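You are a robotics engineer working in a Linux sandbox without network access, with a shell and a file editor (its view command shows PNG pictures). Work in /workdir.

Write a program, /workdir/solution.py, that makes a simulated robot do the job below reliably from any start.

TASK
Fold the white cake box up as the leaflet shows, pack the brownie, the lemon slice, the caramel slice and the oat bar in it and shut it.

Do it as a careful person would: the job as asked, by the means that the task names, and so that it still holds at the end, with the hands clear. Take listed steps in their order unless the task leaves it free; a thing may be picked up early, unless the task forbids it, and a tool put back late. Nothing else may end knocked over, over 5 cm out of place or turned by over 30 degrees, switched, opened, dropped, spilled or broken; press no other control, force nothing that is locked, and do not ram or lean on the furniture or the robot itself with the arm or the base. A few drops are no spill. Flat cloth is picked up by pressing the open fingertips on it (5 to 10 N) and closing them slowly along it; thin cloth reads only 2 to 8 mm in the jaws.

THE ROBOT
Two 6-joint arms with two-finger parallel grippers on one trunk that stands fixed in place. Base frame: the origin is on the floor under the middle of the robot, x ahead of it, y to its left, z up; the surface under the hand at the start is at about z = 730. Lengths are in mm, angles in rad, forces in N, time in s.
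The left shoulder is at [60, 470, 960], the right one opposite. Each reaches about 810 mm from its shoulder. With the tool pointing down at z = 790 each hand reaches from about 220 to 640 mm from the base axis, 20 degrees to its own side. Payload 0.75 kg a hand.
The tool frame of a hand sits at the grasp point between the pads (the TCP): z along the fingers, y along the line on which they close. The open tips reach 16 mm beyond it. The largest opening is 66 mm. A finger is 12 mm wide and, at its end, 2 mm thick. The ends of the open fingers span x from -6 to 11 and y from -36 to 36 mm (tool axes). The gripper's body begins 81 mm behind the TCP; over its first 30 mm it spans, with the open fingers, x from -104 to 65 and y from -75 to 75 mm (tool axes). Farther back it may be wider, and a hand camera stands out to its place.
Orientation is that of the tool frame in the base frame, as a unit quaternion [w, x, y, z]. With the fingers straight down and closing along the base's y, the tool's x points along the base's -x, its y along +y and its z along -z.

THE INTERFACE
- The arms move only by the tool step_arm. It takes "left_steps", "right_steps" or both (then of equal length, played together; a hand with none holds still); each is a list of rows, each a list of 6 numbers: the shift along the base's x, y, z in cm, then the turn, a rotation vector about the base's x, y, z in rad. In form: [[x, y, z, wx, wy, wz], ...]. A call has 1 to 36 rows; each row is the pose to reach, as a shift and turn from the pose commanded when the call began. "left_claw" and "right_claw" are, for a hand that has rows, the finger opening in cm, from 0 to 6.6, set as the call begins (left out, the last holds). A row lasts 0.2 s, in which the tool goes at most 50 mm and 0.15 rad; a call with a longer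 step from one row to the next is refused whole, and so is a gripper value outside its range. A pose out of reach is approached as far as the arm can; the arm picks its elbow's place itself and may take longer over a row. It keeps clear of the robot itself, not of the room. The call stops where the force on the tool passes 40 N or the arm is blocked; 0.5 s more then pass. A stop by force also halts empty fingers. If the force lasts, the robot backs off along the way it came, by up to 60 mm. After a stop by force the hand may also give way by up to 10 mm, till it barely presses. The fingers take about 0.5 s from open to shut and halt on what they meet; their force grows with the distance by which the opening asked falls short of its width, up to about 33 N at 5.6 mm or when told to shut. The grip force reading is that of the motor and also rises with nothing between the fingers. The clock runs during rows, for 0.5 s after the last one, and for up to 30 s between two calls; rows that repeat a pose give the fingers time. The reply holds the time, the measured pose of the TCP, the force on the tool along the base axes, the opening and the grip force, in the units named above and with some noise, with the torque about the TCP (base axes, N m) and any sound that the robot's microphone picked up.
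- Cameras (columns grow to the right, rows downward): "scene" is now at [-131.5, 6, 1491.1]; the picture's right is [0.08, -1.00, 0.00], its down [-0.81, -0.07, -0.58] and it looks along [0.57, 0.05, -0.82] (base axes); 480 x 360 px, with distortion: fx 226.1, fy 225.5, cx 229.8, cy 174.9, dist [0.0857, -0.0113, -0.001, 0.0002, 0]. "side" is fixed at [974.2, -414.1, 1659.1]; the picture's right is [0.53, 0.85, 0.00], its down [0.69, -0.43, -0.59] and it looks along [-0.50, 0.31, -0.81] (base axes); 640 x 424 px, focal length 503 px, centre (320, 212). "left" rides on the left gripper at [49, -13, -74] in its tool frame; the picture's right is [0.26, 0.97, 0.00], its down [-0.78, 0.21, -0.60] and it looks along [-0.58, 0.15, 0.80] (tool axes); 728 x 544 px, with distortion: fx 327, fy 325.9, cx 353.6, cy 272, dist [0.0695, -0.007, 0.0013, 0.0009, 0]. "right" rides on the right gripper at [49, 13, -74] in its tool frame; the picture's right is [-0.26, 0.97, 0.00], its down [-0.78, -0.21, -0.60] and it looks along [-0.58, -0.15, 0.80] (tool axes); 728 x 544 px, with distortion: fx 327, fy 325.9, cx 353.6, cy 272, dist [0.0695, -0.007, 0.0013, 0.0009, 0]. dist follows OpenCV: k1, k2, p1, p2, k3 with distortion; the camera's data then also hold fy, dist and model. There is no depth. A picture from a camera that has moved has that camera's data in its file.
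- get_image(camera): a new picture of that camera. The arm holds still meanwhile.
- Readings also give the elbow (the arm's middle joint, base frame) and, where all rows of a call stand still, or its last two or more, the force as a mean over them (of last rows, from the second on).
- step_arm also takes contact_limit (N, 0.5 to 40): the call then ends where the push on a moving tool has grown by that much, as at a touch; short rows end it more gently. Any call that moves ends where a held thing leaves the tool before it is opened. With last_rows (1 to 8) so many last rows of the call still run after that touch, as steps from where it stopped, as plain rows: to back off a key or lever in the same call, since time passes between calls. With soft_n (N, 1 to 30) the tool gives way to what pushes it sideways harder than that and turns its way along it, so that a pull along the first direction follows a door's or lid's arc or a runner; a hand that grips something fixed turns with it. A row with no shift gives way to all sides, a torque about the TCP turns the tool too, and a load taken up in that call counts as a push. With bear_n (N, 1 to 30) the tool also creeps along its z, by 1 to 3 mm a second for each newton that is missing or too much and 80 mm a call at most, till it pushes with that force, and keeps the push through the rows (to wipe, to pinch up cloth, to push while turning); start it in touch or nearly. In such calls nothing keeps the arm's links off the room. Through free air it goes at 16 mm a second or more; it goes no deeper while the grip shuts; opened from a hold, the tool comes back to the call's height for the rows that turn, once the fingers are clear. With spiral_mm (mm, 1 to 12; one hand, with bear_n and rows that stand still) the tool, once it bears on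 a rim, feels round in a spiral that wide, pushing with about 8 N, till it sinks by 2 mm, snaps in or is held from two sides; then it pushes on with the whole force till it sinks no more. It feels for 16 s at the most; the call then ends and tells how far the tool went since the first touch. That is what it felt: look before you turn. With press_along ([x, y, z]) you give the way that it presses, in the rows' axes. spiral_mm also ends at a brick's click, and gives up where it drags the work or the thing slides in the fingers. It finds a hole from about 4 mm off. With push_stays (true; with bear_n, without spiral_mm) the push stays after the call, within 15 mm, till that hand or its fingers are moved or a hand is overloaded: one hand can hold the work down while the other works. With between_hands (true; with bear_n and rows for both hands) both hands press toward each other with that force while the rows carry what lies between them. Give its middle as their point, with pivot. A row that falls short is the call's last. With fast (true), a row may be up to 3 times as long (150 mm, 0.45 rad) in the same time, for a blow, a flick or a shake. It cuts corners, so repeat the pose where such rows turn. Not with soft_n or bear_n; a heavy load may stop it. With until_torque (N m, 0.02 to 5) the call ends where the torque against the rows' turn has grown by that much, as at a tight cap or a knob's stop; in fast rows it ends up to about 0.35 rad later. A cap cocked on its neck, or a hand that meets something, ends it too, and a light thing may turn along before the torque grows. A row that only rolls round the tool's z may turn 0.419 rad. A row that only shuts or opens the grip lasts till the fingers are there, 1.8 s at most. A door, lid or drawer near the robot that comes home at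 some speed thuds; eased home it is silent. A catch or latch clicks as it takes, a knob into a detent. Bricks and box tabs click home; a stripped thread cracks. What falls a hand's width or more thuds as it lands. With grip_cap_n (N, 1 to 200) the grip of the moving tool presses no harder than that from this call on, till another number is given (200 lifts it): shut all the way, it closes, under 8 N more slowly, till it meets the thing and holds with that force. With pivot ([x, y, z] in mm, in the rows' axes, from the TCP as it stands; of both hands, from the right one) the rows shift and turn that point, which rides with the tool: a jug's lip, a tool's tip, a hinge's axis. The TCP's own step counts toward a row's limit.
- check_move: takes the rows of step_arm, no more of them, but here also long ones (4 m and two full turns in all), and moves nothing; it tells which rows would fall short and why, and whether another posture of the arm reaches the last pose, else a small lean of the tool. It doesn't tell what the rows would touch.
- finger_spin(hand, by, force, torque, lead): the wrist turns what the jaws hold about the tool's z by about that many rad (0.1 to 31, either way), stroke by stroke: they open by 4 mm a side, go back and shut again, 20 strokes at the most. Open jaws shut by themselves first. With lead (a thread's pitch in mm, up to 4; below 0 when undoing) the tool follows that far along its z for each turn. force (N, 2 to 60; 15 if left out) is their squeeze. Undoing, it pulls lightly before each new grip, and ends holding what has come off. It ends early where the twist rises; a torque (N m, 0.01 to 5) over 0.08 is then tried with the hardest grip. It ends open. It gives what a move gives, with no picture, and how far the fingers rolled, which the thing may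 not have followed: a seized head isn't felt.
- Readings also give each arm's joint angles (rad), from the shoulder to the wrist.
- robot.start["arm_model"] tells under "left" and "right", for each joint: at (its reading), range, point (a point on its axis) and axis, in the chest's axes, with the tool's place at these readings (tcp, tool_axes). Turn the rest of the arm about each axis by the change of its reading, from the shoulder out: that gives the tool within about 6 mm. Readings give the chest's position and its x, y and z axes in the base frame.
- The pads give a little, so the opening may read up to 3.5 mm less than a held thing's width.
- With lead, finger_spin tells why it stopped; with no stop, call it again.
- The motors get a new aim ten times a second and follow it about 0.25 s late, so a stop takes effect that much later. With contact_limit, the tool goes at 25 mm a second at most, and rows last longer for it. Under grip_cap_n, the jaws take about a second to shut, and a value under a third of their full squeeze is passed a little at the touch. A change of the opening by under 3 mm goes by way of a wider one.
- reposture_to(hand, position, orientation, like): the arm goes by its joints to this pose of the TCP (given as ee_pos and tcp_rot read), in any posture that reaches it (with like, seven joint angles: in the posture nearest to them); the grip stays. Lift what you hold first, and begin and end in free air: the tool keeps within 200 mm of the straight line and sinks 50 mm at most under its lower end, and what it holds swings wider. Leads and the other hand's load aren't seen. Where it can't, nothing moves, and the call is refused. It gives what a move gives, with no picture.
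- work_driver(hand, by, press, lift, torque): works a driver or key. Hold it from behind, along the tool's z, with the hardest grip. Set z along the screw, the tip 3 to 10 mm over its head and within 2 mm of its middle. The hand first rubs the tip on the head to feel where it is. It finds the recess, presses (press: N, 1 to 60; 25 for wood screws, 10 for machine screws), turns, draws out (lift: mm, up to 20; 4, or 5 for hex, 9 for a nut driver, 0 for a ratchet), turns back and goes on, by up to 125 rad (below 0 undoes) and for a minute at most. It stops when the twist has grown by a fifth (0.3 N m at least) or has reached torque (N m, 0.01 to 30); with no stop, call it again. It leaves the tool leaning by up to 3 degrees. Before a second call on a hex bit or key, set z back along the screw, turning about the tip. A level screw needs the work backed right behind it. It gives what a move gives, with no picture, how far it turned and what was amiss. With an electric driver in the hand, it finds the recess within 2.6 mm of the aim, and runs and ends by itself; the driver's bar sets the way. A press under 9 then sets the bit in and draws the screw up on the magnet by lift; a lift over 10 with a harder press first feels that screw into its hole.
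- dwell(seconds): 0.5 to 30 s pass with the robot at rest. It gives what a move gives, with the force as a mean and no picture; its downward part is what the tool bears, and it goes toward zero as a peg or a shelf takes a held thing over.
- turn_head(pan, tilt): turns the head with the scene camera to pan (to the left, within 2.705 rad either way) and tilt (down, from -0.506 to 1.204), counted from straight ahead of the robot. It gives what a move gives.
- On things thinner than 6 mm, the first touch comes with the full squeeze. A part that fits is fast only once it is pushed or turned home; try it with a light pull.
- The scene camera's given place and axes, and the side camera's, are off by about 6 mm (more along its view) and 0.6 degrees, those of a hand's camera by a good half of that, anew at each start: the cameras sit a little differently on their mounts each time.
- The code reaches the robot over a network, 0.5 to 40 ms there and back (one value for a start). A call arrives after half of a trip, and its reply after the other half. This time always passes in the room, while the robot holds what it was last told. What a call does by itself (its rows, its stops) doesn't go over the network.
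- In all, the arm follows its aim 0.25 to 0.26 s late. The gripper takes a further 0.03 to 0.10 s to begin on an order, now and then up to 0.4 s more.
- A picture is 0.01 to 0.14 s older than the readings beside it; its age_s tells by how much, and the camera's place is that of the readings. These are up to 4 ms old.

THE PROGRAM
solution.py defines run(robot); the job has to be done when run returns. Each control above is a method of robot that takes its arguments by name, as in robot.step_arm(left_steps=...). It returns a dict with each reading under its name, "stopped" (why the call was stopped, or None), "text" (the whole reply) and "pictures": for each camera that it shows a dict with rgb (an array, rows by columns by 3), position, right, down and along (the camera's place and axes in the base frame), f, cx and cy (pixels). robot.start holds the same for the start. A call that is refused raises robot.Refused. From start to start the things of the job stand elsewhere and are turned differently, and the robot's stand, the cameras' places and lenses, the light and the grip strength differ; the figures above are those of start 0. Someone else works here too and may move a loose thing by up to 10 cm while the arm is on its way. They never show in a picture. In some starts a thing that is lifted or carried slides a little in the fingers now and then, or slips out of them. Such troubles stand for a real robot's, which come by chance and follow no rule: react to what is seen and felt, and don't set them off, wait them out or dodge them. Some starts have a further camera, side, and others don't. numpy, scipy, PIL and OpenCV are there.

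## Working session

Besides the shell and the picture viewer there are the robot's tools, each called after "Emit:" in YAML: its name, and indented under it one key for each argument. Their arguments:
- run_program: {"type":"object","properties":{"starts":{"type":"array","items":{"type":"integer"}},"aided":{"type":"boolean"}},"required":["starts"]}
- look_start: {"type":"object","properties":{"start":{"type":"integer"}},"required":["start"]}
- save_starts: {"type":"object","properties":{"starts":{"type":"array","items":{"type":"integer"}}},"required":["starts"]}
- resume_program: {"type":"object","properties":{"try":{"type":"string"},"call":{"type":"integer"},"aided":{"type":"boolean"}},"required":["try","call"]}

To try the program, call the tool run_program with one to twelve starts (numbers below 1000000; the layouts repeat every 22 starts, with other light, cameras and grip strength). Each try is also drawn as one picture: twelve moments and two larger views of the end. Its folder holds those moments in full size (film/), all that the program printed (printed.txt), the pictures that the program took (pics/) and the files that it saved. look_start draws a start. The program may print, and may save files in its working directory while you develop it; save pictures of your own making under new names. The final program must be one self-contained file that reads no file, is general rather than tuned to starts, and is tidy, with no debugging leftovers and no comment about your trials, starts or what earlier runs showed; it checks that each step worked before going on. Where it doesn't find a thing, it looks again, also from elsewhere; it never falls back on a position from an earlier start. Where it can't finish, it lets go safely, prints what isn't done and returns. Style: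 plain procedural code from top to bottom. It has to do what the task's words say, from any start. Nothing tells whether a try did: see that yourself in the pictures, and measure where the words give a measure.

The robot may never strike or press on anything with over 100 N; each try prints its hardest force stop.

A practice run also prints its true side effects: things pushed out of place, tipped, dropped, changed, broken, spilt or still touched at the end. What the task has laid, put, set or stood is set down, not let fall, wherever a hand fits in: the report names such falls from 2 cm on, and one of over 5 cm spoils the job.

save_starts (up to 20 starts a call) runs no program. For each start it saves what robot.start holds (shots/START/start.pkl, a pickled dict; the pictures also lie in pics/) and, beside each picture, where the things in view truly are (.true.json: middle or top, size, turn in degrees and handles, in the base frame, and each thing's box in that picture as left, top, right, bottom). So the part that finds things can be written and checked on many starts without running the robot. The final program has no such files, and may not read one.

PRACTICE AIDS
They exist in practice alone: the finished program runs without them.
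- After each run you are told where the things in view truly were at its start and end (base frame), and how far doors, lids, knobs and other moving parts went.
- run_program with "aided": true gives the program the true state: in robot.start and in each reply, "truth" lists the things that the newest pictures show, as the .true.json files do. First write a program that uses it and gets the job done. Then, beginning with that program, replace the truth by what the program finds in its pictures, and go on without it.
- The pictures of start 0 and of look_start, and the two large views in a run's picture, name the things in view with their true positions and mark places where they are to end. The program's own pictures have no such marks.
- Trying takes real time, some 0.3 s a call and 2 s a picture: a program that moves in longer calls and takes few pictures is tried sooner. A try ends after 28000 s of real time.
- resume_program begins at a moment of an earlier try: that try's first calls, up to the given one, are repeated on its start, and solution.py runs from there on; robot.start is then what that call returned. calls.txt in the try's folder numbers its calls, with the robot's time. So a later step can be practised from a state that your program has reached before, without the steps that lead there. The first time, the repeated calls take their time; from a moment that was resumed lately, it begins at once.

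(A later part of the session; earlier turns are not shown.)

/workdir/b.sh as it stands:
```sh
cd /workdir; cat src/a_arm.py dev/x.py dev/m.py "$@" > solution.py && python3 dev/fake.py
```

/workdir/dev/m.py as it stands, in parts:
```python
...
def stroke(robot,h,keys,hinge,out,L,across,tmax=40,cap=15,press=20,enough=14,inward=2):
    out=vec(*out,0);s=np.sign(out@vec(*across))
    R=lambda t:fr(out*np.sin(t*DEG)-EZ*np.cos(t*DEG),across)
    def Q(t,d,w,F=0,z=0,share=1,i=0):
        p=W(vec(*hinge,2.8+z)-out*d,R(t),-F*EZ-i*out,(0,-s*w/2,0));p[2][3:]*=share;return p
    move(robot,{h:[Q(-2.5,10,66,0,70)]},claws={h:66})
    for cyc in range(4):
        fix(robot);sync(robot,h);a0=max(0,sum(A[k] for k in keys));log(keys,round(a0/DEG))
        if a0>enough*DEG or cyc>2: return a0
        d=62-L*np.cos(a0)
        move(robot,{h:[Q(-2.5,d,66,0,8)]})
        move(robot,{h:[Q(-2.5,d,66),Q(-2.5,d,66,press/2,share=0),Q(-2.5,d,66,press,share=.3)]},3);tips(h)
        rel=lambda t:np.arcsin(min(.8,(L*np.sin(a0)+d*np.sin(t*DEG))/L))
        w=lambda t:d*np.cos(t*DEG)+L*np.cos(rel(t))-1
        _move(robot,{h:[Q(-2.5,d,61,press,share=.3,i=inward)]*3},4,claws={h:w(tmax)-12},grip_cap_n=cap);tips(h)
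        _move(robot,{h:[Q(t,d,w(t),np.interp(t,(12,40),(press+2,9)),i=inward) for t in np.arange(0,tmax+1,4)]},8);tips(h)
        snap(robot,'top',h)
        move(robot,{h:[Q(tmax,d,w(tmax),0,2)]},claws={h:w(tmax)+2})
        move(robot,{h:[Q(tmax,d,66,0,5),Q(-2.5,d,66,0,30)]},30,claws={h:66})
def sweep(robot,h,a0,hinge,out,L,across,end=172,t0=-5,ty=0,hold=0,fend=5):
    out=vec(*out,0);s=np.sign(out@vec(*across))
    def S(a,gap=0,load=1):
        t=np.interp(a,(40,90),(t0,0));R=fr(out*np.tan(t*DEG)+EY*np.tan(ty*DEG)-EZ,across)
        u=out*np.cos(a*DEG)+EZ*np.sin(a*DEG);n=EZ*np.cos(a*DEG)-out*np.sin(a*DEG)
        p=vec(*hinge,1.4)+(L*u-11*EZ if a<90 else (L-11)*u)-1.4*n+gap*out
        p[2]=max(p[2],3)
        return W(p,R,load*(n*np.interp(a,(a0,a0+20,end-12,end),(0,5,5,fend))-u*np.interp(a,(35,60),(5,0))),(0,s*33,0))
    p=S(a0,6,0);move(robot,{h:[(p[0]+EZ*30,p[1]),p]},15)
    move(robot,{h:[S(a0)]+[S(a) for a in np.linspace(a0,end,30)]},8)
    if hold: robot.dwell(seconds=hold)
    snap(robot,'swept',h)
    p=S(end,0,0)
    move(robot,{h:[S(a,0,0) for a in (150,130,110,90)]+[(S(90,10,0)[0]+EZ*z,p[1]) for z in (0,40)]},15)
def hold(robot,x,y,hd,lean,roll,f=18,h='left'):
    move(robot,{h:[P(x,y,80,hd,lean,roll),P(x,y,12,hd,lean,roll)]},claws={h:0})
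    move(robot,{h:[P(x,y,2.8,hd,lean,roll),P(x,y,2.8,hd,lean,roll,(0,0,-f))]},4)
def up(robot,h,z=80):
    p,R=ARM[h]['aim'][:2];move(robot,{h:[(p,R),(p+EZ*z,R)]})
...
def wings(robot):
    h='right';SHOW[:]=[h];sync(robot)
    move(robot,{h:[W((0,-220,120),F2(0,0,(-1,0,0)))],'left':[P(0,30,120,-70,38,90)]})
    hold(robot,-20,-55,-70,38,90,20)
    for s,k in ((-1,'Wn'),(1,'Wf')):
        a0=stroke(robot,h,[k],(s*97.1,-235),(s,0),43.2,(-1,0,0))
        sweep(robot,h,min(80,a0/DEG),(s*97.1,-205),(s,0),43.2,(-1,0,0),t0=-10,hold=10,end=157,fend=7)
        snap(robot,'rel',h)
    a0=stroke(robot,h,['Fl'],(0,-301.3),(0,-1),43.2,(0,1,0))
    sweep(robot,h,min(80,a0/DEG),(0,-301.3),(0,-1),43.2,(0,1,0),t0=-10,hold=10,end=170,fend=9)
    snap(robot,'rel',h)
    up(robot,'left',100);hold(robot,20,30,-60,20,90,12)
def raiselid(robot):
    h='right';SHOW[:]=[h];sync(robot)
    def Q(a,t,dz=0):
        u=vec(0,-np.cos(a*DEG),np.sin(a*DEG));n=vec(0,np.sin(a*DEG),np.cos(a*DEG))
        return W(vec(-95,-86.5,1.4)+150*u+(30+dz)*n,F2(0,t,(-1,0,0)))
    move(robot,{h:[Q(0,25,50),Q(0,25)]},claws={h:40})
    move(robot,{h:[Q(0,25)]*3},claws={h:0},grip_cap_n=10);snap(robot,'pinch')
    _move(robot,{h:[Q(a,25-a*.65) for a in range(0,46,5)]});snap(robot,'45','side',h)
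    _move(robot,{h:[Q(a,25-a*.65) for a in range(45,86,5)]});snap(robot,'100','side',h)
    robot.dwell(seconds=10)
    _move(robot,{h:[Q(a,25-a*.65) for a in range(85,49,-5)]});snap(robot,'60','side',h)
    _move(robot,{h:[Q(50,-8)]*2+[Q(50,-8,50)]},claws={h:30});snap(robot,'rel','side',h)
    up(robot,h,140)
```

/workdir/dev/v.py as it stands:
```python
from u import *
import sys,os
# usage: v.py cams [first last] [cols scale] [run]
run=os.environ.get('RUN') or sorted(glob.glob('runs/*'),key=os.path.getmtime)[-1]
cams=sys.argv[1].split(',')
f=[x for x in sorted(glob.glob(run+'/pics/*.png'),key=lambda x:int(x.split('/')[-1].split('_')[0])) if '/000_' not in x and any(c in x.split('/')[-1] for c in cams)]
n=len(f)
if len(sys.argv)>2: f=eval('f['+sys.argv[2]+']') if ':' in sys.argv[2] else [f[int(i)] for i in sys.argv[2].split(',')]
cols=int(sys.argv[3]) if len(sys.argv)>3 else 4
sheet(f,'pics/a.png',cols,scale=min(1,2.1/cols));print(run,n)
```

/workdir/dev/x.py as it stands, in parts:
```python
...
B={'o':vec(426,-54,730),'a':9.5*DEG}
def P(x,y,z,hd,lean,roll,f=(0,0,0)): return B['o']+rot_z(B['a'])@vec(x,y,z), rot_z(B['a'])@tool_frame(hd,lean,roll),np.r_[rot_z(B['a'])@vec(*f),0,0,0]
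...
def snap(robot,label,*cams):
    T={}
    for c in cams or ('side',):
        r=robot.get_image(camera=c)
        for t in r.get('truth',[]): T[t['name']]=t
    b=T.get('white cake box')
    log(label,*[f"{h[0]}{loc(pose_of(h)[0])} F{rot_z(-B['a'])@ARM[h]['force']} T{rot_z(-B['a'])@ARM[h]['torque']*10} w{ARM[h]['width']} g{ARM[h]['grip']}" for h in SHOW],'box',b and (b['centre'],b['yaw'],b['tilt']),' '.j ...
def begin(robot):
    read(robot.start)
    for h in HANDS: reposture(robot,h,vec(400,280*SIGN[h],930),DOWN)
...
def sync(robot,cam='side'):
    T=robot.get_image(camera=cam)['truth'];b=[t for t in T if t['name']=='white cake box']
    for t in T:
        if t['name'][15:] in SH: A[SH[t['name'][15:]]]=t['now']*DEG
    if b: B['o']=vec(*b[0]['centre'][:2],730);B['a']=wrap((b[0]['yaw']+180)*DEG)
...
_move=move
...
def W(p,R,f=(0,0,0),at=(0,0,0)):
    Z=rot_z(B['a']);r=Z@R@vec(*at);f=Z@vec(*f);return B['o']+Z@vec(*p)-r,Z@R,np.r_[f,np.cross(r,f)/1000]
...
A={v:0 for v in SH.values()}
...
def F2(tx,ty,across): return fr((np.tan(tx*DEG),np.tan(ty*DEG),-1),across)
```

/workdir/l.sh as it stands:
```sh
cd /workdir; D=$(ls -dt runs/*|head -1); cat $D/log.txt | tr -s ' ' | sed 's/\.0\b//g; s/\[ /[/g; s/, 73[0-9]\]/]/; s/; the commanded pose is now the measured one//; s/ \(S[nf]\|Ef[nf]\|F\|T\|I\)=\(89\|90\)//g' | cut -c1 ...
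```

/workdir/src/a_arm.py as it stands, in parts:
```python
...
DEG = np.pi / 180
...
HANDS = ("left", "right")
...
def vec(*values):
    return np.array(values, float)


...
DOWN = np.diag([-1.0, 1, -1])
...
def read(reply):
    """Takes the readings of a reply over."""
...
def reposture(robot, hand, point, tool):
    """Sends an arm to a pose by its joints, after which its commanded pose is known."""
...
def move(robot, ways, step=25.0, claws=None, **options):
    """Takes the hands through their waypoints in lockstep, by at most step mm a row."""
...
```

```bash
cd /workdir && ./l.sh | tail -52
```

```text
['Wn'] 0
 tips [-145.2 -235.1 -0.2] [-79.7 -235.4 2.7] F [1. 0. 26.5] T [-1.6 7.8 0.5] w 65.5 0.1
 tips [-141.3 -235.5 0.2] [-80.6 -235.7 2.4] F [-9.5 -3.8 28.5] T [-0.8 -8. -2.1] w 60.7 14.3
 tips [-123.4 -236.5 33.3] [-90. -236.2 4.3] F [-13.8 -3.6 14.6] T [-0.5 -0.4 -0.1] w 44.2 6.8
top r[-106.7 -236.4 18.8] F[-13.9 -3.1 14.6] T[-0.5 -0.4 -0.1] w44.2 g6.8 box ([408, -64], -177, 0) Ebn=102 Ebf=102 Wn=50
['Wn'] 22
swept r[-35.2 -205.3 13.2] F[-6.4 -2. 6.1] T[-1.4 2.7 -0.5] w65.7 g0.2 box ([408, -64], -177, 0) Ebn=102 Ebf=102 Wn=163
rel r[-75.1 -204.1 72.6] F[-1.4 -1.2 -4.1] T[0.1 -0.7 0.6] w65.7 g0 box ([408, -64], -177, 0) Ebn=102 Ebf=102 Wn=98
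['Wf'] 0
 tips [80. -235.5 2.7] [145.4 -235.8 -0.1] F [-0.8 -0.5 23.3] T [-0.6 -2.4 -2.1] w 65.5 0.2
 tips [80.9 -235.6 2.7] [139.6 -235.8 0.8] F [12. 3.7 12.5] T [-0.9 4.3 -2.1] w 58.8 13.7
 tips [81.2 -236.3 4.6] [113.7 -237.1 31. ] F [5. 0.3 5.6] T [0.3 0.2 0.7] w 41.8 0.2
top r[97.4 -236.7 17.8] F[5. 0. 5.6] T[0.3 0.2 0.7] w41.8 g0.2 box ([408, -64], -178, 0) Ebn=102 Ebf=102 Wf=8
['Wf'] 8
 tips [78.5 -236. 2.7] [143.3 -235.9 -0.2] F [-7.9 -3.1 23.6] T [-1.7 -4.8 -2.5] w 64.9 0.1
 tips [80.9 -236.2 2.8] [138.7 -236.3 1.1] F [9.6 1.2 11.7] T [0.8 -0.1 1.5] w 57.9 14.3
 tips [83.6 -240.8 4.4] [113.5 -241.5 29. ] F [3.2 -2. 9. ] T [-1. -0.7 -0.7] w 38.8 0
top r[98.5 -241.1 16.7] F[3.1 -2.1 9. ] T[-1. -0.7 -0.7] w38.8 g0 box ([408, -67], 180, 0) Ebn=102 Ebf=102 Wf=22
['Wf'] 22
swept r[31.1 -205.5 11.5] F[4.7 2.7 5.8] T[-0.9 -0.9 0.7] w66 g0.4 box ([407, -68], 178, 0) Ebn=102 Ebf=102 Wn=97 Wf=167
rel r[76.9 -206.3 74. ] F[0.1 -0.1 -4.9] T[-0.5 -1.2 -0.4] w65.8 g0 box ([407, -68], 178, 0) Ebn=102 Ebf=102 Wf=100
['Fl'] 0
 tips [0.4 -282. 2.4] [0.6 -347.6 -0.2] F [-6.6 -2.8 26.3] T [-2.6 0. -1.5] w 65.7 0.2
 tips [0.4 -282.8 2.8] [0.3 -344.4 0.3] F [4.8 -2.5 13.1] T [4.3 1.3 2.6] w 61.7 13.4
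 tips [1. -296. 4.2] [0.2 -330. 32.8] F [-3.9 -11.1 12.2] T [1.4 0.5 1.4] w 44.4 5.5
top r[0.6 -313. 18.5] F[-3.5 -11.2 12.2] T[1.4 0.5 1.4] w44.4 g5.5 box ([407, -68], 178, 0) Ebn=102 Ebf=102 Fl=50 Wn=97 Wf=100
['Fl'] 20
swept r[-0.5 -237.5 7.2] F[-2.9 -4.4 9.8] T[-3.8 1.6 0.3] w66.1 g1.2 box ([408, -68], 179, 0) Ebn=102 Ebf=102 Fl=172 Wn=97 Wf=100
rel r[-0.4 -280.4 73.3] F[-0.6 -0. -3.9] T[0.2 -0.7 -0.6] w65.8 g0.1 box ([408, -68], 179, 0) Ebn=102 Ebf=102 Fl=103 Wn=97 Wf=100
pinch r[-93.1 -236.3 32. ] F[0.6 -0.2 -2.2] T[-0.1 -0.2 -0.1] w15.7 g0 box ([407, -67], 179, 0) Ebf=102 Fl=103 Wn=97
45 r[-97.2 -173. 126.1] F[-4.7 -5. -1.8] T[-0.2 0.1 0.5] w2.7 g8.8 box ([408, -67], 179, 0) Ebf=102 L=7 Fl=103 Wn=90
100 r[-95.9 -78.9 152.2] F[-4.9 -10.5 -1.5] T[0.2 0.3 0.1] w2.7 g9.3 box ([408, -67], 179, 0) Ebf=102 L=7 Fl=103 Wn=91 None['right hand out of reach, approached as far as the arm can: row 9 (row 9: the arm would meet the other arm; short by 7 mm and 0.035 rad)']
60 r[-95.9 -77.2 152.4] F[-3. -6.8 -1.1] T[0.2 0.6 0.2] w2.5 g8.3 box ([408, -67], 179, 0) Ebf=102 L=6 Fl=103 Wn=91 None['right hand out of reach, approached as far as the arm can: row 1 (row 1: the arm would meet the other arm; short by 13 mm and 0.017 rad)']
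rel r[-94. -118.9 168.1] F[-3.9 -5.9 -1. ] T[0.1 -0.4 1.3] w30.2 g0 box ([408, -67], 179, 0) Ebn=102 Ebf=102 B=25 Wn=91
end r[-92.2 -119.7 309.8] F[-0.4 -0.9 -3.1] T[1.2 -0.2 -0.3] w30.2 g0.1 box ([404, -61], -180, 0) Ebn=102 Ebf=102 B=26 L=-2
247 418.0 s get_image
```

```bash
cd /workdir && cat >> dev/m.py <<'E'
def shut(robot):
    l,r=HANDS;SHOW[:]=[r];sync(robot);sync(robot,'scene')
    Hh=lambda z,f=0:P(0,84,z,-90,50,90,(0,0,-f))
    def Q(b,a,gap=0,rr=140,f=(0,0,0)):
        u=lambda a:vec(0,-np.cos(a*DEG),np.sin(a*DEG))
        p=vec(0,-86.5,1.4)+51.1*u(b)+rr*u(b+a)+(1.4+gap)*u(b+a-90)
        lean=np.interp(b+a,(20,50,120,180),(65,70,60,35))
        return W(p,F2(0,lean,(-1,0,0)),f)
    b0=A['B']/DEG
    move(robot,{l:[Hh(120),Hh(62)],r:[Q(b0,0,-60,230),Q(b0,0,30,210)]},claws={l:0,r:66},grip_cap_n=200)
    move(robot,{l:[Hh(54),Hh(54,16)],r:[Q(b0,0,30,145)]},6)
    snap(robot,'under','side',r)
    _move(robot,{r:[Q(b,0,np.interp(b,(20,50),(12,4)),145) for b in np.linspace(b0,90,12)]},15)
    snap(robot,'up','side','scene')
    for a0,a1 in ((0,30),(30,50),(50,65),(65,75),(75,82),(82,90)):
        _move(robot,{r:[Q(90,a,3,145) for a in np.linspace(a0,a1,6)]},8)
        snap(robot,str(a1),'side','scene')
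    _move(robot,{r:[Q(90,90,3,145,(0,3,-10))]*2},8)
    snap(robot,'press','side','scene')
    robot.dwell(seconds=10)
    _move(robot,{r:[Q(90,90,3,145),Q(90,90,80,100)],l:[Hh(54),Hh(120)]},8)
    snap(robot,'rel','side','scene')
    _move(robot,{r:[Q(90,90,150,-50)]})
    robot.dwell(seconds=10)
    snap(robot,'rel','side','scene',l,r)
E
cat > dev/e12.py <<'E'
def exp(robot):
    read(robot.start);reposture(robot,'left',vec(400,200,930),DOWN);reposture(robot,'right',vec(400,-280,1050),DOWN);B['o']=vec(405,-66,730);B['a']=0;A['B']=.45;shut(robot)
E
./b.sh dev/e12.py
```

```text
dry ok 42 {'gap': (27, 33, 'press r[-9. '), 'low': (31, 5)} []
```

Emit:
resume_program:
  try: "054_start13"
  call: 247
  aided: true

```text
start 13: the program ran to its end; ended at 475 s after 42 calls; force stops 0; side effects: none; picture: runs/055_start13/film.png
truly, at the start (base frame, mm): white cake box middle [426.0, -54.0, 731.0], turned -171.0 degrees; brownie middle [276.0, 260.0, 746.0], turned -93.0 degrees; white cake box inside top [426.0, -56.0, 733.0], turned -171.0 degrees; lemon slice middle [348.0, 259.0, 744.0], turned -98.0 degrees; caramel slice middle [420.0, 253.0, 745.0], turned -100.0 degrees; oat bar middle [491.0, 239.0, 745.0], turned -94.0 degrees; chimney biscuit middle [468.0, 478.0, 766.0], turned -90.0 degrees; white cake box right front ear middle [282.0, 36.0, 731.0], turned to -0.0 degrees (shut 90.0, open 0.0); white cake box right side middle [300.0, -75.0, 731.0], turned to 0.0 degrees (shut 90.0, open 0.0); forked tree biscuit middle [516.0, 478.0, 776.0], turned -90.0 degrees; forked tree biscuit middle [564.0, 478.0, 776.0], turned -90.0 degrees; white cake box front wall middle [407.0, 57.0, 731.0], turned to -0.0 degrees (shut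 90.0, open 0.0); white cake box wall top middle [402.0, 85.0, 731.0], turned to -0.0 degrees (shut 90.0, open 0.0); snowman biscuit middle [516.0, 563.0, 775.0], turned -90.0 degrees; white cake box right back ear middle [319.0, -185.0, 731.0], turned to 0.0 degrees (shut 90.0, open 0.0); fence biscuit middle [468.0, 563.0, 760.0], turned -90.0 degrees
truly, at the end (base frame, mm): white cake box middle [404.0, -62.0, 731.0], turned -180.0 degrees; brownie middle [276.0, 260.0, 746.0], turned -93.0 degrees; white cake box inside top [404.0, -64.0, 733.0], turned -180.0 degrees; lemon slice middle [348.0, 259.0, 744.0], turned -98.0 degrees; caramel slice middle [420.0, 253.0, 745.0], turned -100.0 degrees; oat bar middle [491.0, 239.0, 745.0], turned -94.0 degrees; white cake box wall top middle [404.0, 22.0, 783.0], turned to 89.5 degrees (shut 90.0, open 0.0); white cake box lid flap middle [404.0, -106.0, 914.0], turned to 102.8 degrees (shut 90.0, open 0.0); white cake box front wall middle [404.0, 25.0, 757.0], turned to 89.4 degrees (shut 90.0, open 0.0); white cake box inner wall middle [404.0, 18.0, 758.0], turned to 89.7 degrees (shut 90.0, open 0.0); white cake box lid middle [404.0, -152.0, 849.0], turned to 56.8 degrees (shut 90.0, open 0.0); white cake box left lid wing middle [498.0, -132.0, 846.0], turned to 99.5 degrees (shut 90.0, open 0.0); white cake box right lid wing middle [308.0, -132.0, 845.0], turned to 91.2 degrees (shut 90.0, open 0.0); white cake box left side middle [505.0, -62.0, 757.0], turned to 90.1 degrees (shut 90.0, open 0.0); white cake box right side middle [302.0, -62.0, 757.0], turned to 90.1 degrees (shut 90.0, open 0.0); white cake box back wall middle [404.0, -164.0, 752.0], turned to 53.0 degrees (shut 90.0, open 0.0)
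truly, parts that move: white cake box right front ear turns from 90 (shut) to 0 (open) degrees: -0 at the start, -0 to 89.8 on the way, 89.6 at the end; white cake box right side turns from 90 (shut) to 0 (open) degrees: 0 at the start, 0 to 90.1 on the way, 90.1 at the end; white cake box front wall turns from 90 (shut) to 0 (open) degrees: -0 at the start, -0 to 89.7 on the way, 89.4 at the end; white cake box wall top turns from 90 (shut) to 0 (open) degrees: -0 at the start, -0 to 89.8 on the way, 89.5 at the end; white cake box right back ear turns from 90 (shut) to 0 (open) degrees: 0 at the start, 0 to 102.5 on the way, 102.2 at the end; white cake box inner wall turns from 90 (shut) to 0 (open) degrees: 89.4 at the start, 89.4 to 89.7 on the way, 89.7 at the end; white cake box left side turns from 90 (shut) to 0 (open) degrees: 89.2 at the start, 89.2 to 90.1 on the way, 90.1 at the end; white cake box left back ear turns from 90 (shut) to 0 (open) degrees: 102.2 at the start, 101.9 to 102.2 on the way, 101.9 at the end
```

```bash
cd /workdir && ./l.sh | tail -52; python3 dev/v.py side 1: 4
```

```text
under r[-0.8 -276. 57.5] F[1.3 0. 2.5] T[0.7 1.1 0.9] w65.9 g0.1 box ([404, -61], -180, 0) L=-2 Fl=103 Wn=91 Wf=100
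up r[0.5 -91.1 197.4] F[-7.4 -2.5 0.8] T[0.9 0.2 0.6] w65.9 g0.1 box ([404, -61], -180, 1) L=7 Fl=103 Wn=91 Wf=100
30 r[1.5 -18.9 180.5] F[-5.8 -5.2 0.8] T[1.1 0.3 0.4] w65.9 g0 box ([404, -61], -180, 1) L=27 Fl=103 Wn=91 Wf=100
50 r[2. 20.2 149.2] F[-5.7 -5.6 2.3] T[0.5 0.5 0.8] w65.9 g0 box ([404, -61], -180, 1) L=48 Fl=103 Wn=91 Wf=100
65 r[2.5 42. 118.9] F[-5.4 -7.1 2.5] T[0.2 0.3 1.1] w65.9 g0 box ([404, -61], -180, 1) L=63 Fl=103 Wn=91 Wf=100
75 r[2.3 51.3 95.5] F[-5.9 -6.9 2.6] T[0.3 0.5 0.9] w65.9 g0 box ([404, -61], -180, 1) L=74 Fl=103 Wn=91 Wf=100
82 r[2.5 55.8 77.8] F[-5.4 -6.9 2.8] T[-0.1 0.6 0.4] w65.9 g0.1 box ([404, -61], -180, 0) L=81 Fl=103 Wn=91 Wf=100
90 r[2.5 58.4 58.2] F[-5.6 -6.5 3.3] T[0.2 -0.2 -0.2] w65.9 g0 box ([404, -61], -180, 0) L=89 Fl=103 Wn=91 Wf=100
press r[0.8 57.4 51. ] F[1.9 -0.2 7.3] T[0.1 -1.2 -0.7] w65.9 g0 box ([404, -61], -180, 0) L=92 Fl=103 Wn=91 Wf=100
rel r[-0.3 13.5 133.1] F[5.8 5.7 -3.3] T[0.7 -0.6 -0.2] w65.9 g0.1 box ([404, -62], -180, 0) B=83 L=61 Fl=103 Wn=91 Wf=100
rel r[0.9 -136.8 203.2] F[6.8 3.5 -1. ] T[0.7 0.2 -1.2] w65.9 g0 box ([404, -62], -180, 0) B=53 L=57 Fl=103 Wn=91 Wf=100
289 474.7 s get_image
runs/055_start13 13
```

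View /workdir/pics/a.png

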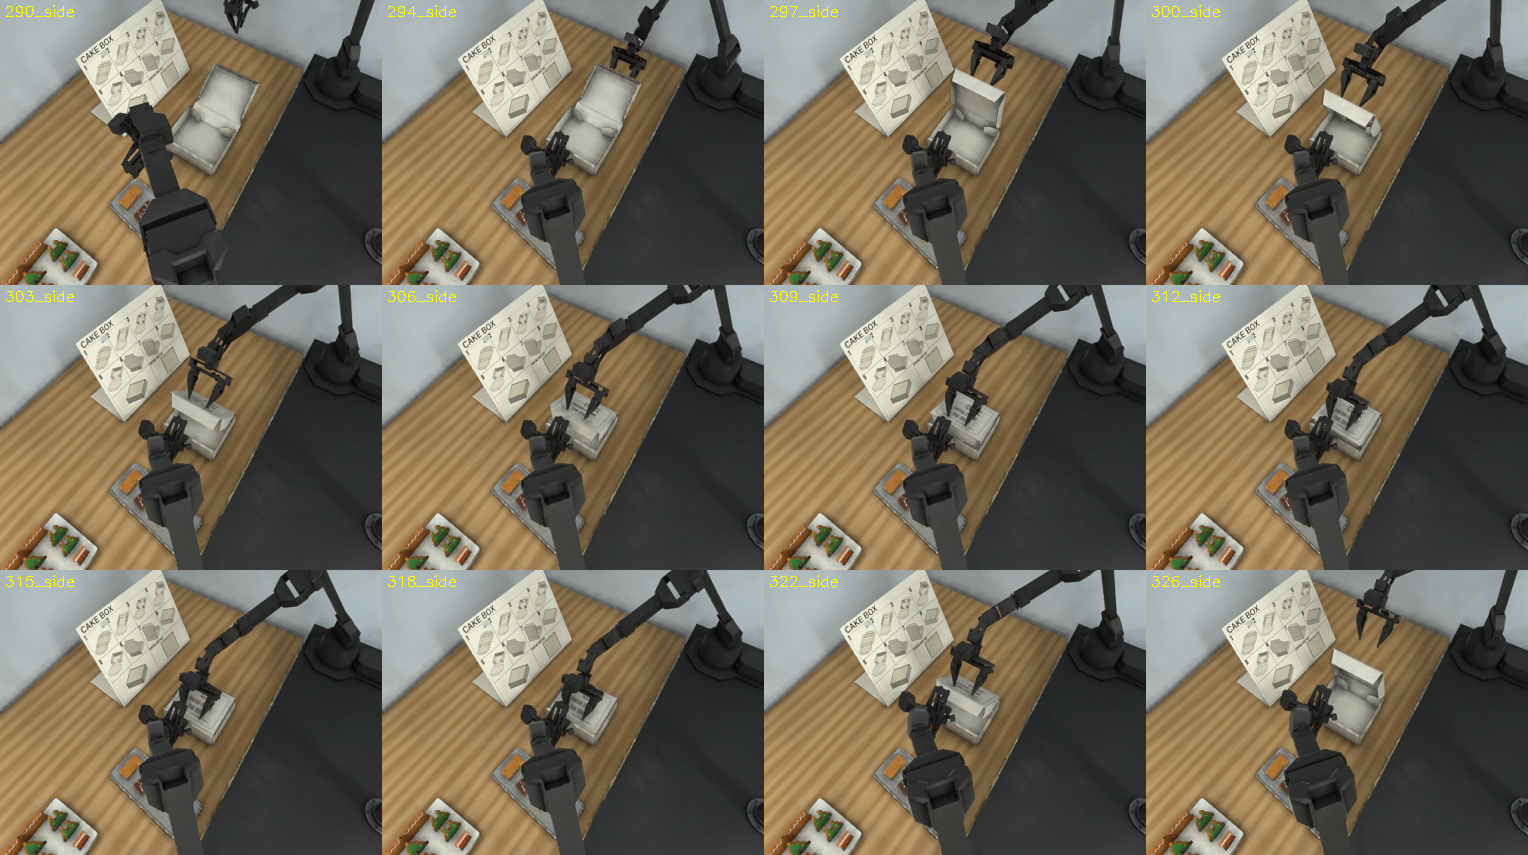

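```bash
cd /workdir && python3 - <<'E'
s=open('dev/m.py').read()
s=s.replace("t0=-10,hold=10,end=170,fend=9)","t0=-10,hold=10,end=100,fend=5)").replace("for a in (150,130,110,90)]","for a in (150,130,110,90) if a<end]")
s=s.replace("[Q(-2.5,d,61,press,share=.3,i=inward)]*3","[Q(-3.3,d,61,press,share=.3,i=inward)]*3")
s=s.replace("    up(robot,'left',100);hold(robot,20,30,-60,20,90,12)\n","    up(robot,'left',100);move(robot,{'left':[Hh(120),Hh(62)]});move(robot,{'left':[Hh(54),Hh(54,16)]},6)\n")
i=s.index('def raiselid')
s=s[:i]+'''Hh=lambda z,f=0,y=84:P(0,y,z,-90,50,90,(0,0,-f))
def raiselid(robot):
    h='right';SHOW[:]=[h];sync(robot)
    def Q(a,t,dz=0,x=-97.1):
        u=vec(0,-np.cos(a*DEG),np.sin(a*DEG));n=vec(0,np.sin(a*DEG),np.cos(a*DEG))
        return W(vec(x,-86.5,1.4)+150*u+(22+dz)*n,F2(0,t,(-1,0,0)))
    for x in (97.1,-97.1):
        move(robot,{h:[Q(0,25,50,x),Q(0,25,0,x)]},claws={h:40})
        _move(robot,{h:[Q(0,25,0,x)]*6},claws={h:0},grip_cap_n=14);snap(robot,'pinch')
        if x>0: move(robot,{h:[Q(0,25,0,x)]*2+[Q(0,25,50,x)]},claws={h:40})
    _move(robot,{h:[Q(a,25-a*.65) for a in range(0,86,5)]});snap(robot,'85','side',h)
    robot.dwell(seconds=10)
    _move(robot,{h:[Q(85,-30)]*3},claws={h:30});snap(robot,'rel','side',h)
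    up(robot,h,100)
def shut(robot):
    l,r=HANDS;SHOW[:]=HANDS;sync(robot);sync(robot,'scene');sync(robot,l)
    def Q(b,a,gap=0,rr=58,f=(0,0,0)):
        u=lambda a:vec(0,-np.cos(a*DEG),np.sin(a*DEG))
        p=vec(0,-86.5,1.4)+51.1*u(b)+rr*u(b+a)+(1.4+gap)*u(b+a-90)
        lean=np.interp(b+a,(40,90,120,160),(65,70,55,25))
        return W(p,F2(0,lean,(0,1,0)),f,(0,33,0))
    b0=A['B']/DEG
    move(robot,{r:[Q(b0,0,-90,260),Q(b0,0,0,220),Q(b0,0,25,210),Q(b0,0,20,150)]},claws={r:66},grip_cap_n=200)
    snap(robot,'under','side',r)
    _move(robot,{r:[Q(b,0,np.interp(b,(40,70),(8,1)),np.interp(b,(65,90),(150,110))) for b in np.linspace(b0,90,12)]},15)
    snap(robot,'up','side')
    _move(robot,{r:[Q(90,a,1,np.interp(a,(0,35),(110,58))) for a in np.linspace(0,45,10)]},8)
    snap(robot,'45','side')
    move(robot,{l:[Hh(54),Hh(58),Hh(70,0,125)]},15)
    _move(robot,{r:[Q(90,a,1) for a in np.linspace(45,71,6)]},8)
    snap(robot,'71','side',l)
    T=lambda y,z,f=0:P(0,y,z,-90,60,90,(0,-f,0))
    _move(robot,{l:[T(105,82),T(90,80),T(80,78,3),T(71,76,6)]},4)
    snap(robot,'tuck','side',l)
    _move(robot,{r:[Q(90,79,1)],l:[T(71,59,6)]},4)
    snap(robot,'79','side',l)
    move(robot,{l:[T(80,60),T(110,66)]},8)
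    snap(robot,'out','side',l)
    _move(robot,{r:[Q(90,85,1,f=(0,0,-6)),Q(90,90,0,f=(0,0,-12))]},2)
    snap(robot,'press','side',l)
    robot.dwell(seconds=10)
    _move(robot,{r:[Q(90,90,1),Q(90,90,80,30)],l:[T(130,120)]},8)
    snap(robot,'rel','side','scene')
    _move(robot,{r:[Q(90,90,150,-50)]})
    robot.dwell(seconds=20)
    snap(robot,'rel','side','scene',l,r)
'''
open('dev/m.py','w').write(s)
E
cat > dev/e10.py <<'E'
def exp(robot):
    begin(robot);B['o']=vec(405,-66,730);B['a']=0;wings(robot);raiselid(robot);A['B']=.8;shut(robot)
E
./b.sh dev/e10.py
```

```text
dry ok 157 {'gap': (49, 4, ''), 'low': (2, 5)} []
```

Emit:
resume_program:
  try: "045_start13"
  call: 162
  aided: true

```text
start 13: the program ran to its end; ended at 486 s after 117 calls; force stops 0; side effects: none; picture: runs/056_start13/film.png
truly, at the start (base frame, mm): white cake box middle [426.0, -54.0, 731.0], turned -171.0 degrees; brownie middle [276.0, 260.0, 746.0], turned -93.0 degrees; white cake box inside top [426.0, -56.0, 733.0], turned -171.0 degrees; lemon slice middle [348.0, 259.0, 744.0], turned -98.0 degrees; caramel slice middle [420.0, 253.0, 745.0], turned -100.0 degrees; oat bar middle [491.0, 239.0, 745.0], turned -94.0 degrees; chimney biscuit middle [468.0, 478.0, 766.0], turned -90.0 degrees; white cake box right front ear middle [282.0, 36.0, 731.0], turned to -0.0 degrees (shut 90.0, open 0.0); white cake box right side middle [300.0, -75.0, 731.0], turned to 0.0 degrees (shut 90.0, open 0.0); forked tree biscuit middle [516.0, 478.0, 776.0], turned -90.0 degrees; forked tree biscuit middle [564.0, 478.0, 776.0], turned -90.0 degrees; white cake box front wall middle [407.0, 57.0, 731.0], turned to -0.0 degrees (shut 90.0, open 0.0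); white cake box wall top middle [402.0, 85.0, 731.0], turned to -0.0 degrees (shut 90.0, open 0.0); snowman biscuit middle [516.0, 563.0, 775.0], turned -90.0 degrees; white cake box right back ear middle [319.0, -185.0, 731.0], turned to 0.0 degrees (shut 90.0, open 0.0); fence biscuit middle [468.0, 563.0, 760.0], turned -90.0 degrees
truly, at the end (base frame, mm): white cake box middle [410.0, -51.0, 731.0], turned 179.0 degrees; brownie middle [276.0, 260.0, 746.0], turned -93.0 degrees; white cake box inside top [410.0, -52.0, 733.0], turned 179.0 degrees; lemon slice middle [348.0, 259.0, 744.0], turned -98.0 degrees; caramel slice middle [420.0, 253.0, 745.0], turned -100.0 degrees; oat bar middle [491.0, 239.0, 745.0], turned -94.0 degrees; white cake box wall top middle [411.0, 33.0, 783.0], turned to 89.2 degrees (shut 90.0, open 0.0); white cake box front wall middle [411.0, 36.0, 757.0], turned to 89.4 degrees (shut 90.0, open 0.0); white cake box inner wall middle [411.0, 29.0, 758.0], turned to 90.0 degrees (shut 90.0, open 0.0); white cake box lid middle [408.0, -141.0, 849.0], turned to 56.8 degrees (shut 90.0, open 0.0); white cake box lid flap middle [409.0, -108.0, 946.0], turned to -5.7 degrees (shut 90.0, open 0.0); white cake box left lid wing middle [506.0, -123.0, 846.0], turned to 88.7 degrees (shut 90.0, open 0.0); white cake box right lid wing middle [312.0, -119.0, 846.0], turned to 90.6 degrees (shut 90.0, open 0.0); white cake box left side middle [511.0, -52.0, 757.0], turned to 89.3 degrees (shut 90.0, open 0.0); white cake box right side middle [308.0, -49.0, 757.0], turned to 89.3 degrees (shut 90.0, open 0.0); white cake box back wall middle [408.0, -153.0, 752.0], turned to 52.8 degrees (shut 90.0, open 0.0)
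truly, parts that move: white cake box right front ear turns from 90 (shut) to 0 (open) degrees: -0 at the start, -0 to 90 on the way, 89.6 at the end; white cake box right side turns from 90 (shut) to 0 (open) degrees: 0 at the start, 0 to 89.3 on the way, 89.3 at the end; white cake box front wall turns from 90 (shut) to 0 (open) degrees: -0 at the start, -0 to 90.3 on the way, 89.4 at the end; white cake box wall top turns from 90 (shut) to 0 (open) degrees: -0 at the start, -0 to 89.8 on the way, 89.2 at the end; white cake box right back ear turns from 90 (shut) to 0 (open) degrees: 0 at the start, 0 to 102.5 on the way, 89.3 at the end; white cake box inner wall turns from 90 (shut) to 0 (open) degrees: 89.4 at the start, 89.4 to 90 on the way, 90 at the end; white cake box left side turns from 90 (shut) to 0 (open) degrees: 89.2 at the start, 89.2 to 89.3 on the way, 89.3 at the end; white cake box left back ear turns from 90 (shut) to 0 (open) degrees: 102.2 at the start, 88.6 to 102.2 on the way, 88.6 at the end
```

```bash
cd /workdir && ./l.sh | sed 's/T\[[^]]*\]//g; s/ Eb[nf]=102//g' | tail -52
```

```text
['Wn'] 0
 tips [-144.5 -235.4 -0.2] [-79. -235.6 2.7] F [-0.9 0.3 27.5] T [-0.7 3.9 1.6] w 65.5 0.1
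 tips [-142.5 -235.5 -0.3] [-81.8 -235.6 2.5] F [-4.9 1.2 31.3] T [-1.7 5.6 1.4] w 60.8 14
 tips [-120.5 -235.9 31.2] [-88.1 -235.7 3.8] F [-10.9 -3.7 11.3] T [-0.4 0. -0.7] w 42.5 0.1
top r[-104.3 -235.8 17.5] F[-11. -3.3 11.3]  w42.5 g0.1 box ([407, -65], -178, 0) Wn=21
['Wn'] 21
swept r[-33.5 -205.3 13.6] F[-6.3 -2.2 6.2]  w65.8 g0.9 box ([408, -64], -177, 0) Wn=162
rel r[-75. -203.8 73.4] F[-1.1 0. -4.1]  w65.6 g0.1 box ([408, -64], -177, 0) Wn=97
['Wf'] 0
 tips [78.8 -234.8 2.6] [144.4 -235. 0.2] F [7.5 1.8 25. ] T [-2. 9.5 0.5] w 65.6 0
 tips [83.4 -235.1 2.6] [136.4 -234.9 -0.1] F [-2. -2.4 22.1] T [-1.8 -0.4 -0.7] w 53.1 9.3
 tips [80. -236. 4.3] [113.5 -236.3 31.6] F [2.7 0.2 4.4] T [-0.6 -2.3 0. ] w 43.2 0
top r[96.7 -236.1 17.9] F[2.7 0.1 4.4]  w43.2 g0 box ([408, -65], -178, 0) Wf=4
['Wf'] 4
 tips [78.5 -235.1 2.8] [143.5 -235.4 0. ] F [-9.9 -3. 24.4] T [0.1 -6.7 1.1] w 65 0.1
 tips [84.8 -235.4 2.7] [137.4 -235.4 0.1] F [0.6 -0.6 18.8] T [-1.9 -0.3 0.1] w 52.7 9.8
 tips [83.8 -238.9 4.6] [116.4 -239.8 31.6] F [8.3 -0.4 7.5] T [0.8 1.1 0. ] w 42.3 3.6
top r[100.1 -239.4 18.1] F[8.3 -0.7 7.5]  w42.3 g3.6 box ([408, -67], 180, 0) Wf=49
['Wf'] 21
swept r[30.7 -205.3 11.5] F[5.6 2.6 4.9]  w66.1 g0.1 box ([407, -68], 179, 0) Wn=97 Wf=168
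rel r[76.4 -205.4 73.8] F[-1.3 0.4 -3.6]  w66.1 g0.1 box ([407, -68], 179, 0) Wf=100
['Fl'] 0
 tips [-0.4 -281.9 2.6] [-0.2 -347.8 -0.2] F [-5.1 -1. 25.5] T [-3.3 2.7 -2. ] w 66 0.1
 tips [-0.4 -291.9 2.6] [-0.5 -346.4 -0.2] F [1.6 -3.5 24.3] T [-3. 1.9 -0.1] w 54.6 9.1
 tips [0.3 -296.9 4.2] [-0.4 -330. 32.3] F [-5.9 -11.7 11.8] T [0.5 -1. 1.3] w 43.4 3.8
top r[-0.1 -313.4 18.2] F[-5.7 -11.8 11.8]  w43.4 g3.8 box ([407, -68], 179, 0) Fl=48 Wn=97 Wf=100
['Fl'] 21
swept r[0.6 -262.2 33.4] F[-5.1 -7.8 2.8]  w66 g0.7 box ([408, -68], 179, 0) L=1 Fl=107 Wn=97 Wf=100
rel r[1.2 -280.6 73.3] F[-0.5 -0.5 -3.6]  w65.9 g0.1 box ([408, -68], 179, 0) Fl=62 Wn=97 Wf=100
pinch r[97.5 -236.6 23.8] F[-4.6 -0.1 3.2]  w2.5 g20.8 box ([408, -68], 179, 0) Fl=62 Wf=89
pinch r[-96.7 -236. 24.4] F[-5.4 -1.1 2.4]  w1.9 g23.3 box ([408, -68], 179, 0) Fl=62 Wn=90
85 r[-96.9 -82.8 152.5] F[-5. -10.1 -0.9]  w2.1 g15.3 box ([409, -69], 179, 1) L=5 Fl=62 Wn=91
rel r[-96.7 -78.3 152.6] F[-3.7 -8.8 0.3]  w30.2 g0.1 box ([409, -69], 179, 0) B=25 Wn=91
under l[0.1 84.8 53.2] F[-1.2 1.5 22. ]  w0 g18.8 r[-2.8 -290.8 37.4] F[2.4 -1.4 1.4]  w65.9 g0 box ([409, -69], 179, 0) L=-2 Fl=62 Wn=91 Wf=89
up l[0.1 84.8 53.2] F[-1. 1.6 20.4]  w0 g18.3 r[0.9 -102.5 132.4] F[-5.5 -3.1 3.2]  w65.9 g0.1 box ([409, -69], 179, 0) B=84 L=7 Fl=62 Wn=91 Wf=89
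45 l[0.2 84.7 53.2] F[-2.6 2.2 21.2]  w0 g18 r[3.6 -71.4 76.6] F[-0.5 -1.5 -1.3]  w65.9 g0 box ([409, -69], 179, 0) B=91 L=40 Fl=62 Wn=91 Wf=89
71 l[-1. 125.3 70.2] F[5.8 -4.1 -4.2]  w0 g18.9 r[2.9 -61.3 63.3] F[-3.7 -3. 4. ]  w65.9 g0.1 box ([410, -62], 179, 0) B=91 L=63 Fl=62 Wn=91 Wf=89
tuck l[1.5 72.7 72.4] F[-5. 9.6 0.8]  w0 g18.5 r[3.4 -62. 65. ] F[-5. -7.6 11.4]  w65.8 g0.1 box ([410, -61], 179, 0) B=91 L=61 Fl=93 Wn=91 Wf=89
79 l[0.7 71. 58.2] F[-2.9 7.4 1.2]  w0 g19.3 r[3.6 -59.2 61.4] F[-8.7 -9. 13.6]  w66 g0.1 box ([410, -60], 180, 0) B=91 L=65 Fl=100 Wn=91 Wf=89
out l[0.5 109.3 65.9] F[5.4 -4. -5.5]  w0 g18.9 r[3. -57.7 56.3] F[-3.1 -3.8 4.4]  w66 g0.1 box ([410, -60], 180, 0) B=91 L=71 Fl=59 Wn=91 Wf=89
press l[4.3 121.3 60.1] F[2.7 -0.1 -1.7]  w0 g18.5 r[4. -60.9 40.2] F[-2.8 -3.2 18.8]  w66 g0.1 box ([412, -63], 179, 0) Ebn=89 B=88 L=92 Fl=-16 Wn=91 Wf=89
rel l[-0. 130.8 119.7] F[5.3 -4.2 -4.4]  w0 g18.7 r[-1.2 -86.4 119.8] F[6. 4. -3.]  w66 g0.1 box ([410, -51], 179, 0) Ebn=89 Ebf=89 B=59 L=57 Fl=-6 Wn=91 Wf=89
rel l[-0.2 130.9 119.8] F[4. -4.2 -4.4]  w0 g18.4 r[-2.6 -167.5 189.2] F[5.6 3.5 -1.1]  w66 g0.1 box ([410, -51], 179, 0) B=53 L=57 Fl=-6 Wn=91 Wf=89
279 486.1 s get_image
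```

```bash
cd /workdir && grep -n -A5 dwell runs/056_start13/calls.txt | tail -22 | head -8 | tr '\n' ';'; python3 - <<'E'
s=open('dev/m.py').read()
s=s.replace("[Q(-3.3,d,61","[Q(-2.7,d,61")
i=s.index('def shut')
s=s[:i]+'''def shut(robot):
    l,r=HANDS;SHOW[:]=HANDS;sync(robot);sync(robot,'scene');sync(robot,l)
    u=lambda a:vec(0,-np.cos(a*DEG),np.sin(a*DEG))
    def Q(b,a,gap=0,rr=110,f=(0,0,0)):
        p=vec(0,-86.5,1.4)+51.1*u(b)+rr*u(b+a)+(1.4+gap)*u(b+a-90)
        lean=np.interp(b+a,(20,50,120,160),(65,70,60,35))
        return W(p,F2(0,lean,(-1,0,0)),f)
    b0=A['B']/DEG
    move(robot,{l:[Hh(120),Hh(62)],r:[Q(b0,0,-70,250),Q(b0,0,30,215)]},claws={l:0,r:66},grip_cap_n=200)
    move(robot,{l:[Hh(54),Hh(54,16)],r:[Q(b0,0,30,145)]},6)
    _move(robot,{r:[Q(b,0,np.interp(b,(20,50),(12,4)),145) for b in np.linspace(b0,90,12)]},15)
    _move(robot,{r:[Q(90,a,1,np.interp(a,(0,35),(145,110))) for a in np.linspace(0,50,10)]},8)
    snap(robot,'50','side')
    move(robot,{l:[Hh(54),Hh(58),Hh(70,0,135)]},15)
    _move(robot,{r:[Q(90,a,1,f=(0,0,-1)) for a in np.linspace(50,70,6)]},8)
    snap(robot,'70','side',l);sync(robot)
    def T(a,fl,rr,f=0):
        p=vec(0,-86.5,52.5)+163.7*u(90+a)+rr*u(90+a+fl)+1.4*u(a+fl)
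        return P(*p,-90,65,90,(0,-f,0))
    _move(robot,{l:[T(70,35,45),T(70,50,30),T(70,70,30,1),T(70,90,30,4),T(70,108,30,6)],r:[Q(90,70,1,f=(0,0,-1))]*3+[Q(90,70,1,f=(0,3,-3))]},4)
    snap(robot,'tuck','side',l)
    _move(robot,{r:[Q(90,82,2,f=(0,3,-6))],l:[T(82,103,17,7)]},4)
    snap(robot,'82','side',l)
    move(robot,{l:[P(0,90,62,-90,65,90),P(0,140,66,-90,65,90)]},8)
    snap(robot,'out','side',l)
    _move(robot,{r:[Q(90,90,3,f=(0,0,-7))]*2},2)
    snap(robot,'press','side',l)
    robot.dwell(seconds=10)
    _move(robot,{r:[Q(90,90,3),Q(90,90,80,30)],l:[P(0,140,120,-90,65,90)]},8)
    snap(robot,'rel','side','scene')
    _move(robot,{r:[Q(90,90,150,-50)]})
    robot.dwell(seconds=20)
    snap(robot,'rel','side','scene',l,r)
'''
open('dev/m.py','w').write(s)
E
./b.sh dev/e12.py
```

```text
223-223 384.7 s step_arm;224-224 384.7 s get_image;225-225 386.6 s step_arm;226-226 388.9 s step_arm;--;239:239 417.3 s dwell;240-240 418.4 s step_arm;241-241 418.4 s get_image;dry ok 37 {'gap': (67, 15, '70 l[  4.9 1'), 'low': (31, 6)} []
```

Emit:
resume_program:
  try: "056_start13"
  call: 243
  aided: true

```text
start 13: the program ran to its end; ended at 495 s after 37 calls; force stops 0; side effects: none; picture: runs/057_start13/film.png
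truly, at the start (base frame, mm): white cake box middle [426.0, -54.0, 731.0], turned -171.0 degrees; brownie middle [276.0, 260.0, 746.0], turned -93.0 degrees; white cake box inside top [426.0, -56.0, 733.0], turned -171.0 degrees; lemon slice middle [348.0, 259.0, 744.0], turned -98.0 degrees; caramel slice middle [420.0, 253.0, 745.0], turned -100.0 degrees; oat bar middle [491.0, 239.0, 745.0], turned -94.0 degrees; chimney biscuit middle [468.0, 478.0, 766.0], turned -90.0 degrees; white cake box right front ear middle [282.0, 36.0, 731.0], turned to -0.0 degrees (shut 90.0, open 0.0); white cake box right side middle [300.0, -75.0, 731.0], turned to 0.0 degrees (shut 90.0, open 0.0); forked tree biscuit middle [516.0, 478.0, 776.0], turned -90.0 degrees; forked tree biscuit middle [564.0, 478.0, 776.0], turned -90.0 degrees; white cake box front wall middle [407.0, 57.0, 731.0], turned to -0.0 degrees (shut 90.0, open 0.0); white cake box wall top middle [402.0, 85.0, 731.0], turned to -0.0 degrees (shut 90.0, open 0.0); snowman biscuit middle [516.0, 563.0, 775.0], turned -90.0 degrees; white cake box right back ear middle [319.0, -185.0, 731.0], turned to 0.0 degrees (shut 90.0, open 0.0); fence biscuit middle [468.0, 563.0, 760.0], turned -90.0 degrees
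truly, at the end (base frame, mm): white cake box middle [406.0, -71.0, 731.0], turned -178.0 degrees; brownie middle [276.0, 260.0, 746.0], turned -93.0 degrees; lemon slice middle [348.0, 259.0, 744.0], turned -98.0 degrees; caramel slice middle [420.0, 253.0, 745.0], turned -100.0 degrees; oat bar middle [491.0, 239.0, 745.0], turned -94.0 degrees; white cake box wall top middle [403.0, 12.0, 783.0], turned to 89.1 degrees (shut 90.0, open 0.0); white cake box front wall middle [403.0, 16.0, 757.0], turned to 89.4 degrees (shut 90.0, open 0.0); white cake box inner wall middle [403.0, 9.0, 758.0], turned to 90.3 degrees (shut 90.0, open 0.0); white cake box lid flap middle [403.0, 4.0, 755.0], turned to 85.3 degrees (shut 90.0, open 0.0); white cake box lid middle [406.0, -78.0, 779.0], turned to 94.3 degrees (shut 90.0, open 0.0); white cake box back wall middle [408.0, -159.0, 757.0], turned to 88.0 degrees (shut 90.0, open 0.0); white cake box left side middle [507.0, -68.0, 757.0], turned to 89.7 degrees (shut 90.0, open 0.0); white cake box left lid wing middle [503.0, -72.0, 759.0], turned to 88.7 degrees (shut 90.0, open 0.0); small steel tray middle [383.0, 252.0, 735.0], turned -96.0 degrees; white cake box right lid wing middle [309.0, -79.0, 759.0], turned to 90.6 degrees (shut 90.0, open 0.0); white cake box right side middle [304.0, -74.0, 757.0], turned to 89.7 degrees (shut 90.0, open 0.0)
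truly, parts that move: white cake box right front ear turns from 90 (shut) to 0 (open) degrees: -0 at the start, -0 to 90 on the way, 89.6 at the end; white cake box right side turns from 90 (shut) to 0 (open) degrees: 0 at the start, 0 to 89.7 on the way, 89.7 at the end; white cake box front wall turns from 90 (shut) to 0 (open) degrees: -0 at the start, -0 to 90.3 on the way, 89.4 at the end; white cake box wall top turns from 90 (shut) to 0 (open) degrees: -0 at the start, -0 to 89.8 on the way, 89.1 at the end; white cake box right back ear turns from 90 (shut) to 0 (open) degrees: 0 at the start, 0 to 102.5 on the way, 92.4 at the end; white cake box inner wall turns from 90 (shut) to 0 (open) degrees: 89.4 at the start, 89.4 to 90.3 on the way, 90.3 at the end; white cake box left side turns from 90 (shut) to 0 (open) degrees: 89.2 at the start, 89.2 to 89.7 on the way, 89.7 at the end; white cake box left back ear turns from 90 (shut) to 0 (open) degrees: 102.2 at the start, 92.3 to 102.2 on the way, 92.3 at the end
```

```bash
cd /workdir && ./l.sh | sed 's/T\[[^]]*\]//g; s/ Eb[nf]=102//g' | tail -52; python3 dev/v.py side,left,scene,right -16: 4
```

```text
50 l[2.1 83.7 53.5] F[-0.4 1.5 20.4]  w0.2 g18.3 r[2.5 -4.5 127.7] F[-5.1 -3.9 2.5]  w65.8 g0 box ([409, -69], 179, 0) B=91 L=48 Fl=62 Wn=91 Wf=89
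70 l[-0.3 136.5 68.2] F[5.9 -4.4 -4.1]  w0.2 g18.9 r[1.5 14.5 93.1] F[-4.6 -5.1 2.7]  w65.8 g0.1 box ([409, -68], 179, 0) B=91 L=69 Fl=62 Wn=91 Wf=89
tuck l[-0.5 69.5 78.8] F[-5.3 9.3 2.1]  w0.2 g18.6 r[-0.3 17. 91.2] F[-0.2 -4.9 3.3]  w65.9 g0.1 box ([408, -72], 179, 0) B=91 L=71 Fl=101 Wn=91 Wf=89
82 l[-5.6 71.4 57.7] F[-4.5 7.2 2.3]  w0.2 g18.7 r[-0.8 20.3 67.3] F[-4.6 -8. 6.2]  w65.8 g0 box ([408, -74], -179, 0) B=89 L=86 Fl=93 Wn=91 Wf=89
out l[-0.4 139.3 65.6] F[6.9 -4.5 -5.4]  w0.2 g18.7 r[-5.8 24.1 65.3] F[-2.4 -3.8 3.1]  w65.9 g0 box ([405, -71], -178, 0) B=89 L=88 Fl=91 Wn=91 Wf=89
press l[-0.7 139.6 65.8] F[4.8 -3.8 -4.6]  w0.2 g17.7 r[-4.6 25.1 53.1] F[-6.8 -5.5 9.5]  w65.8 g0 box ([405, -71], -178, 0) B=89 L=93 Fl=87 Wn=91 Wf=89
rel l[-0.4 140.7 119.9] F[3.1 -2.2 -3.2]  w0.2 g18.2 r[-0.6 -56.1 134.5] F[5.6 4.4 -2.8]  w65.9 g0.2 box ([406, -71], -178, 0) Ebn=92 Ebf=92 B=88 L=94 Fl=85 Wn=91 Wf=89
rel l[-0.4 140.8 120. ] F[3.6 -1.7 -3.7]  w0.2 g18.1 r[1.3 -137.8 202.7] F[6.4 3.1 -0.9]  w65.9 g0.1 box ([406, -71], -178, 0) Ebf=92 B=88 L=94 Fl=85 Wn=91 Wf=89
280 495.5 s get_image
runs/057_start13 21
```

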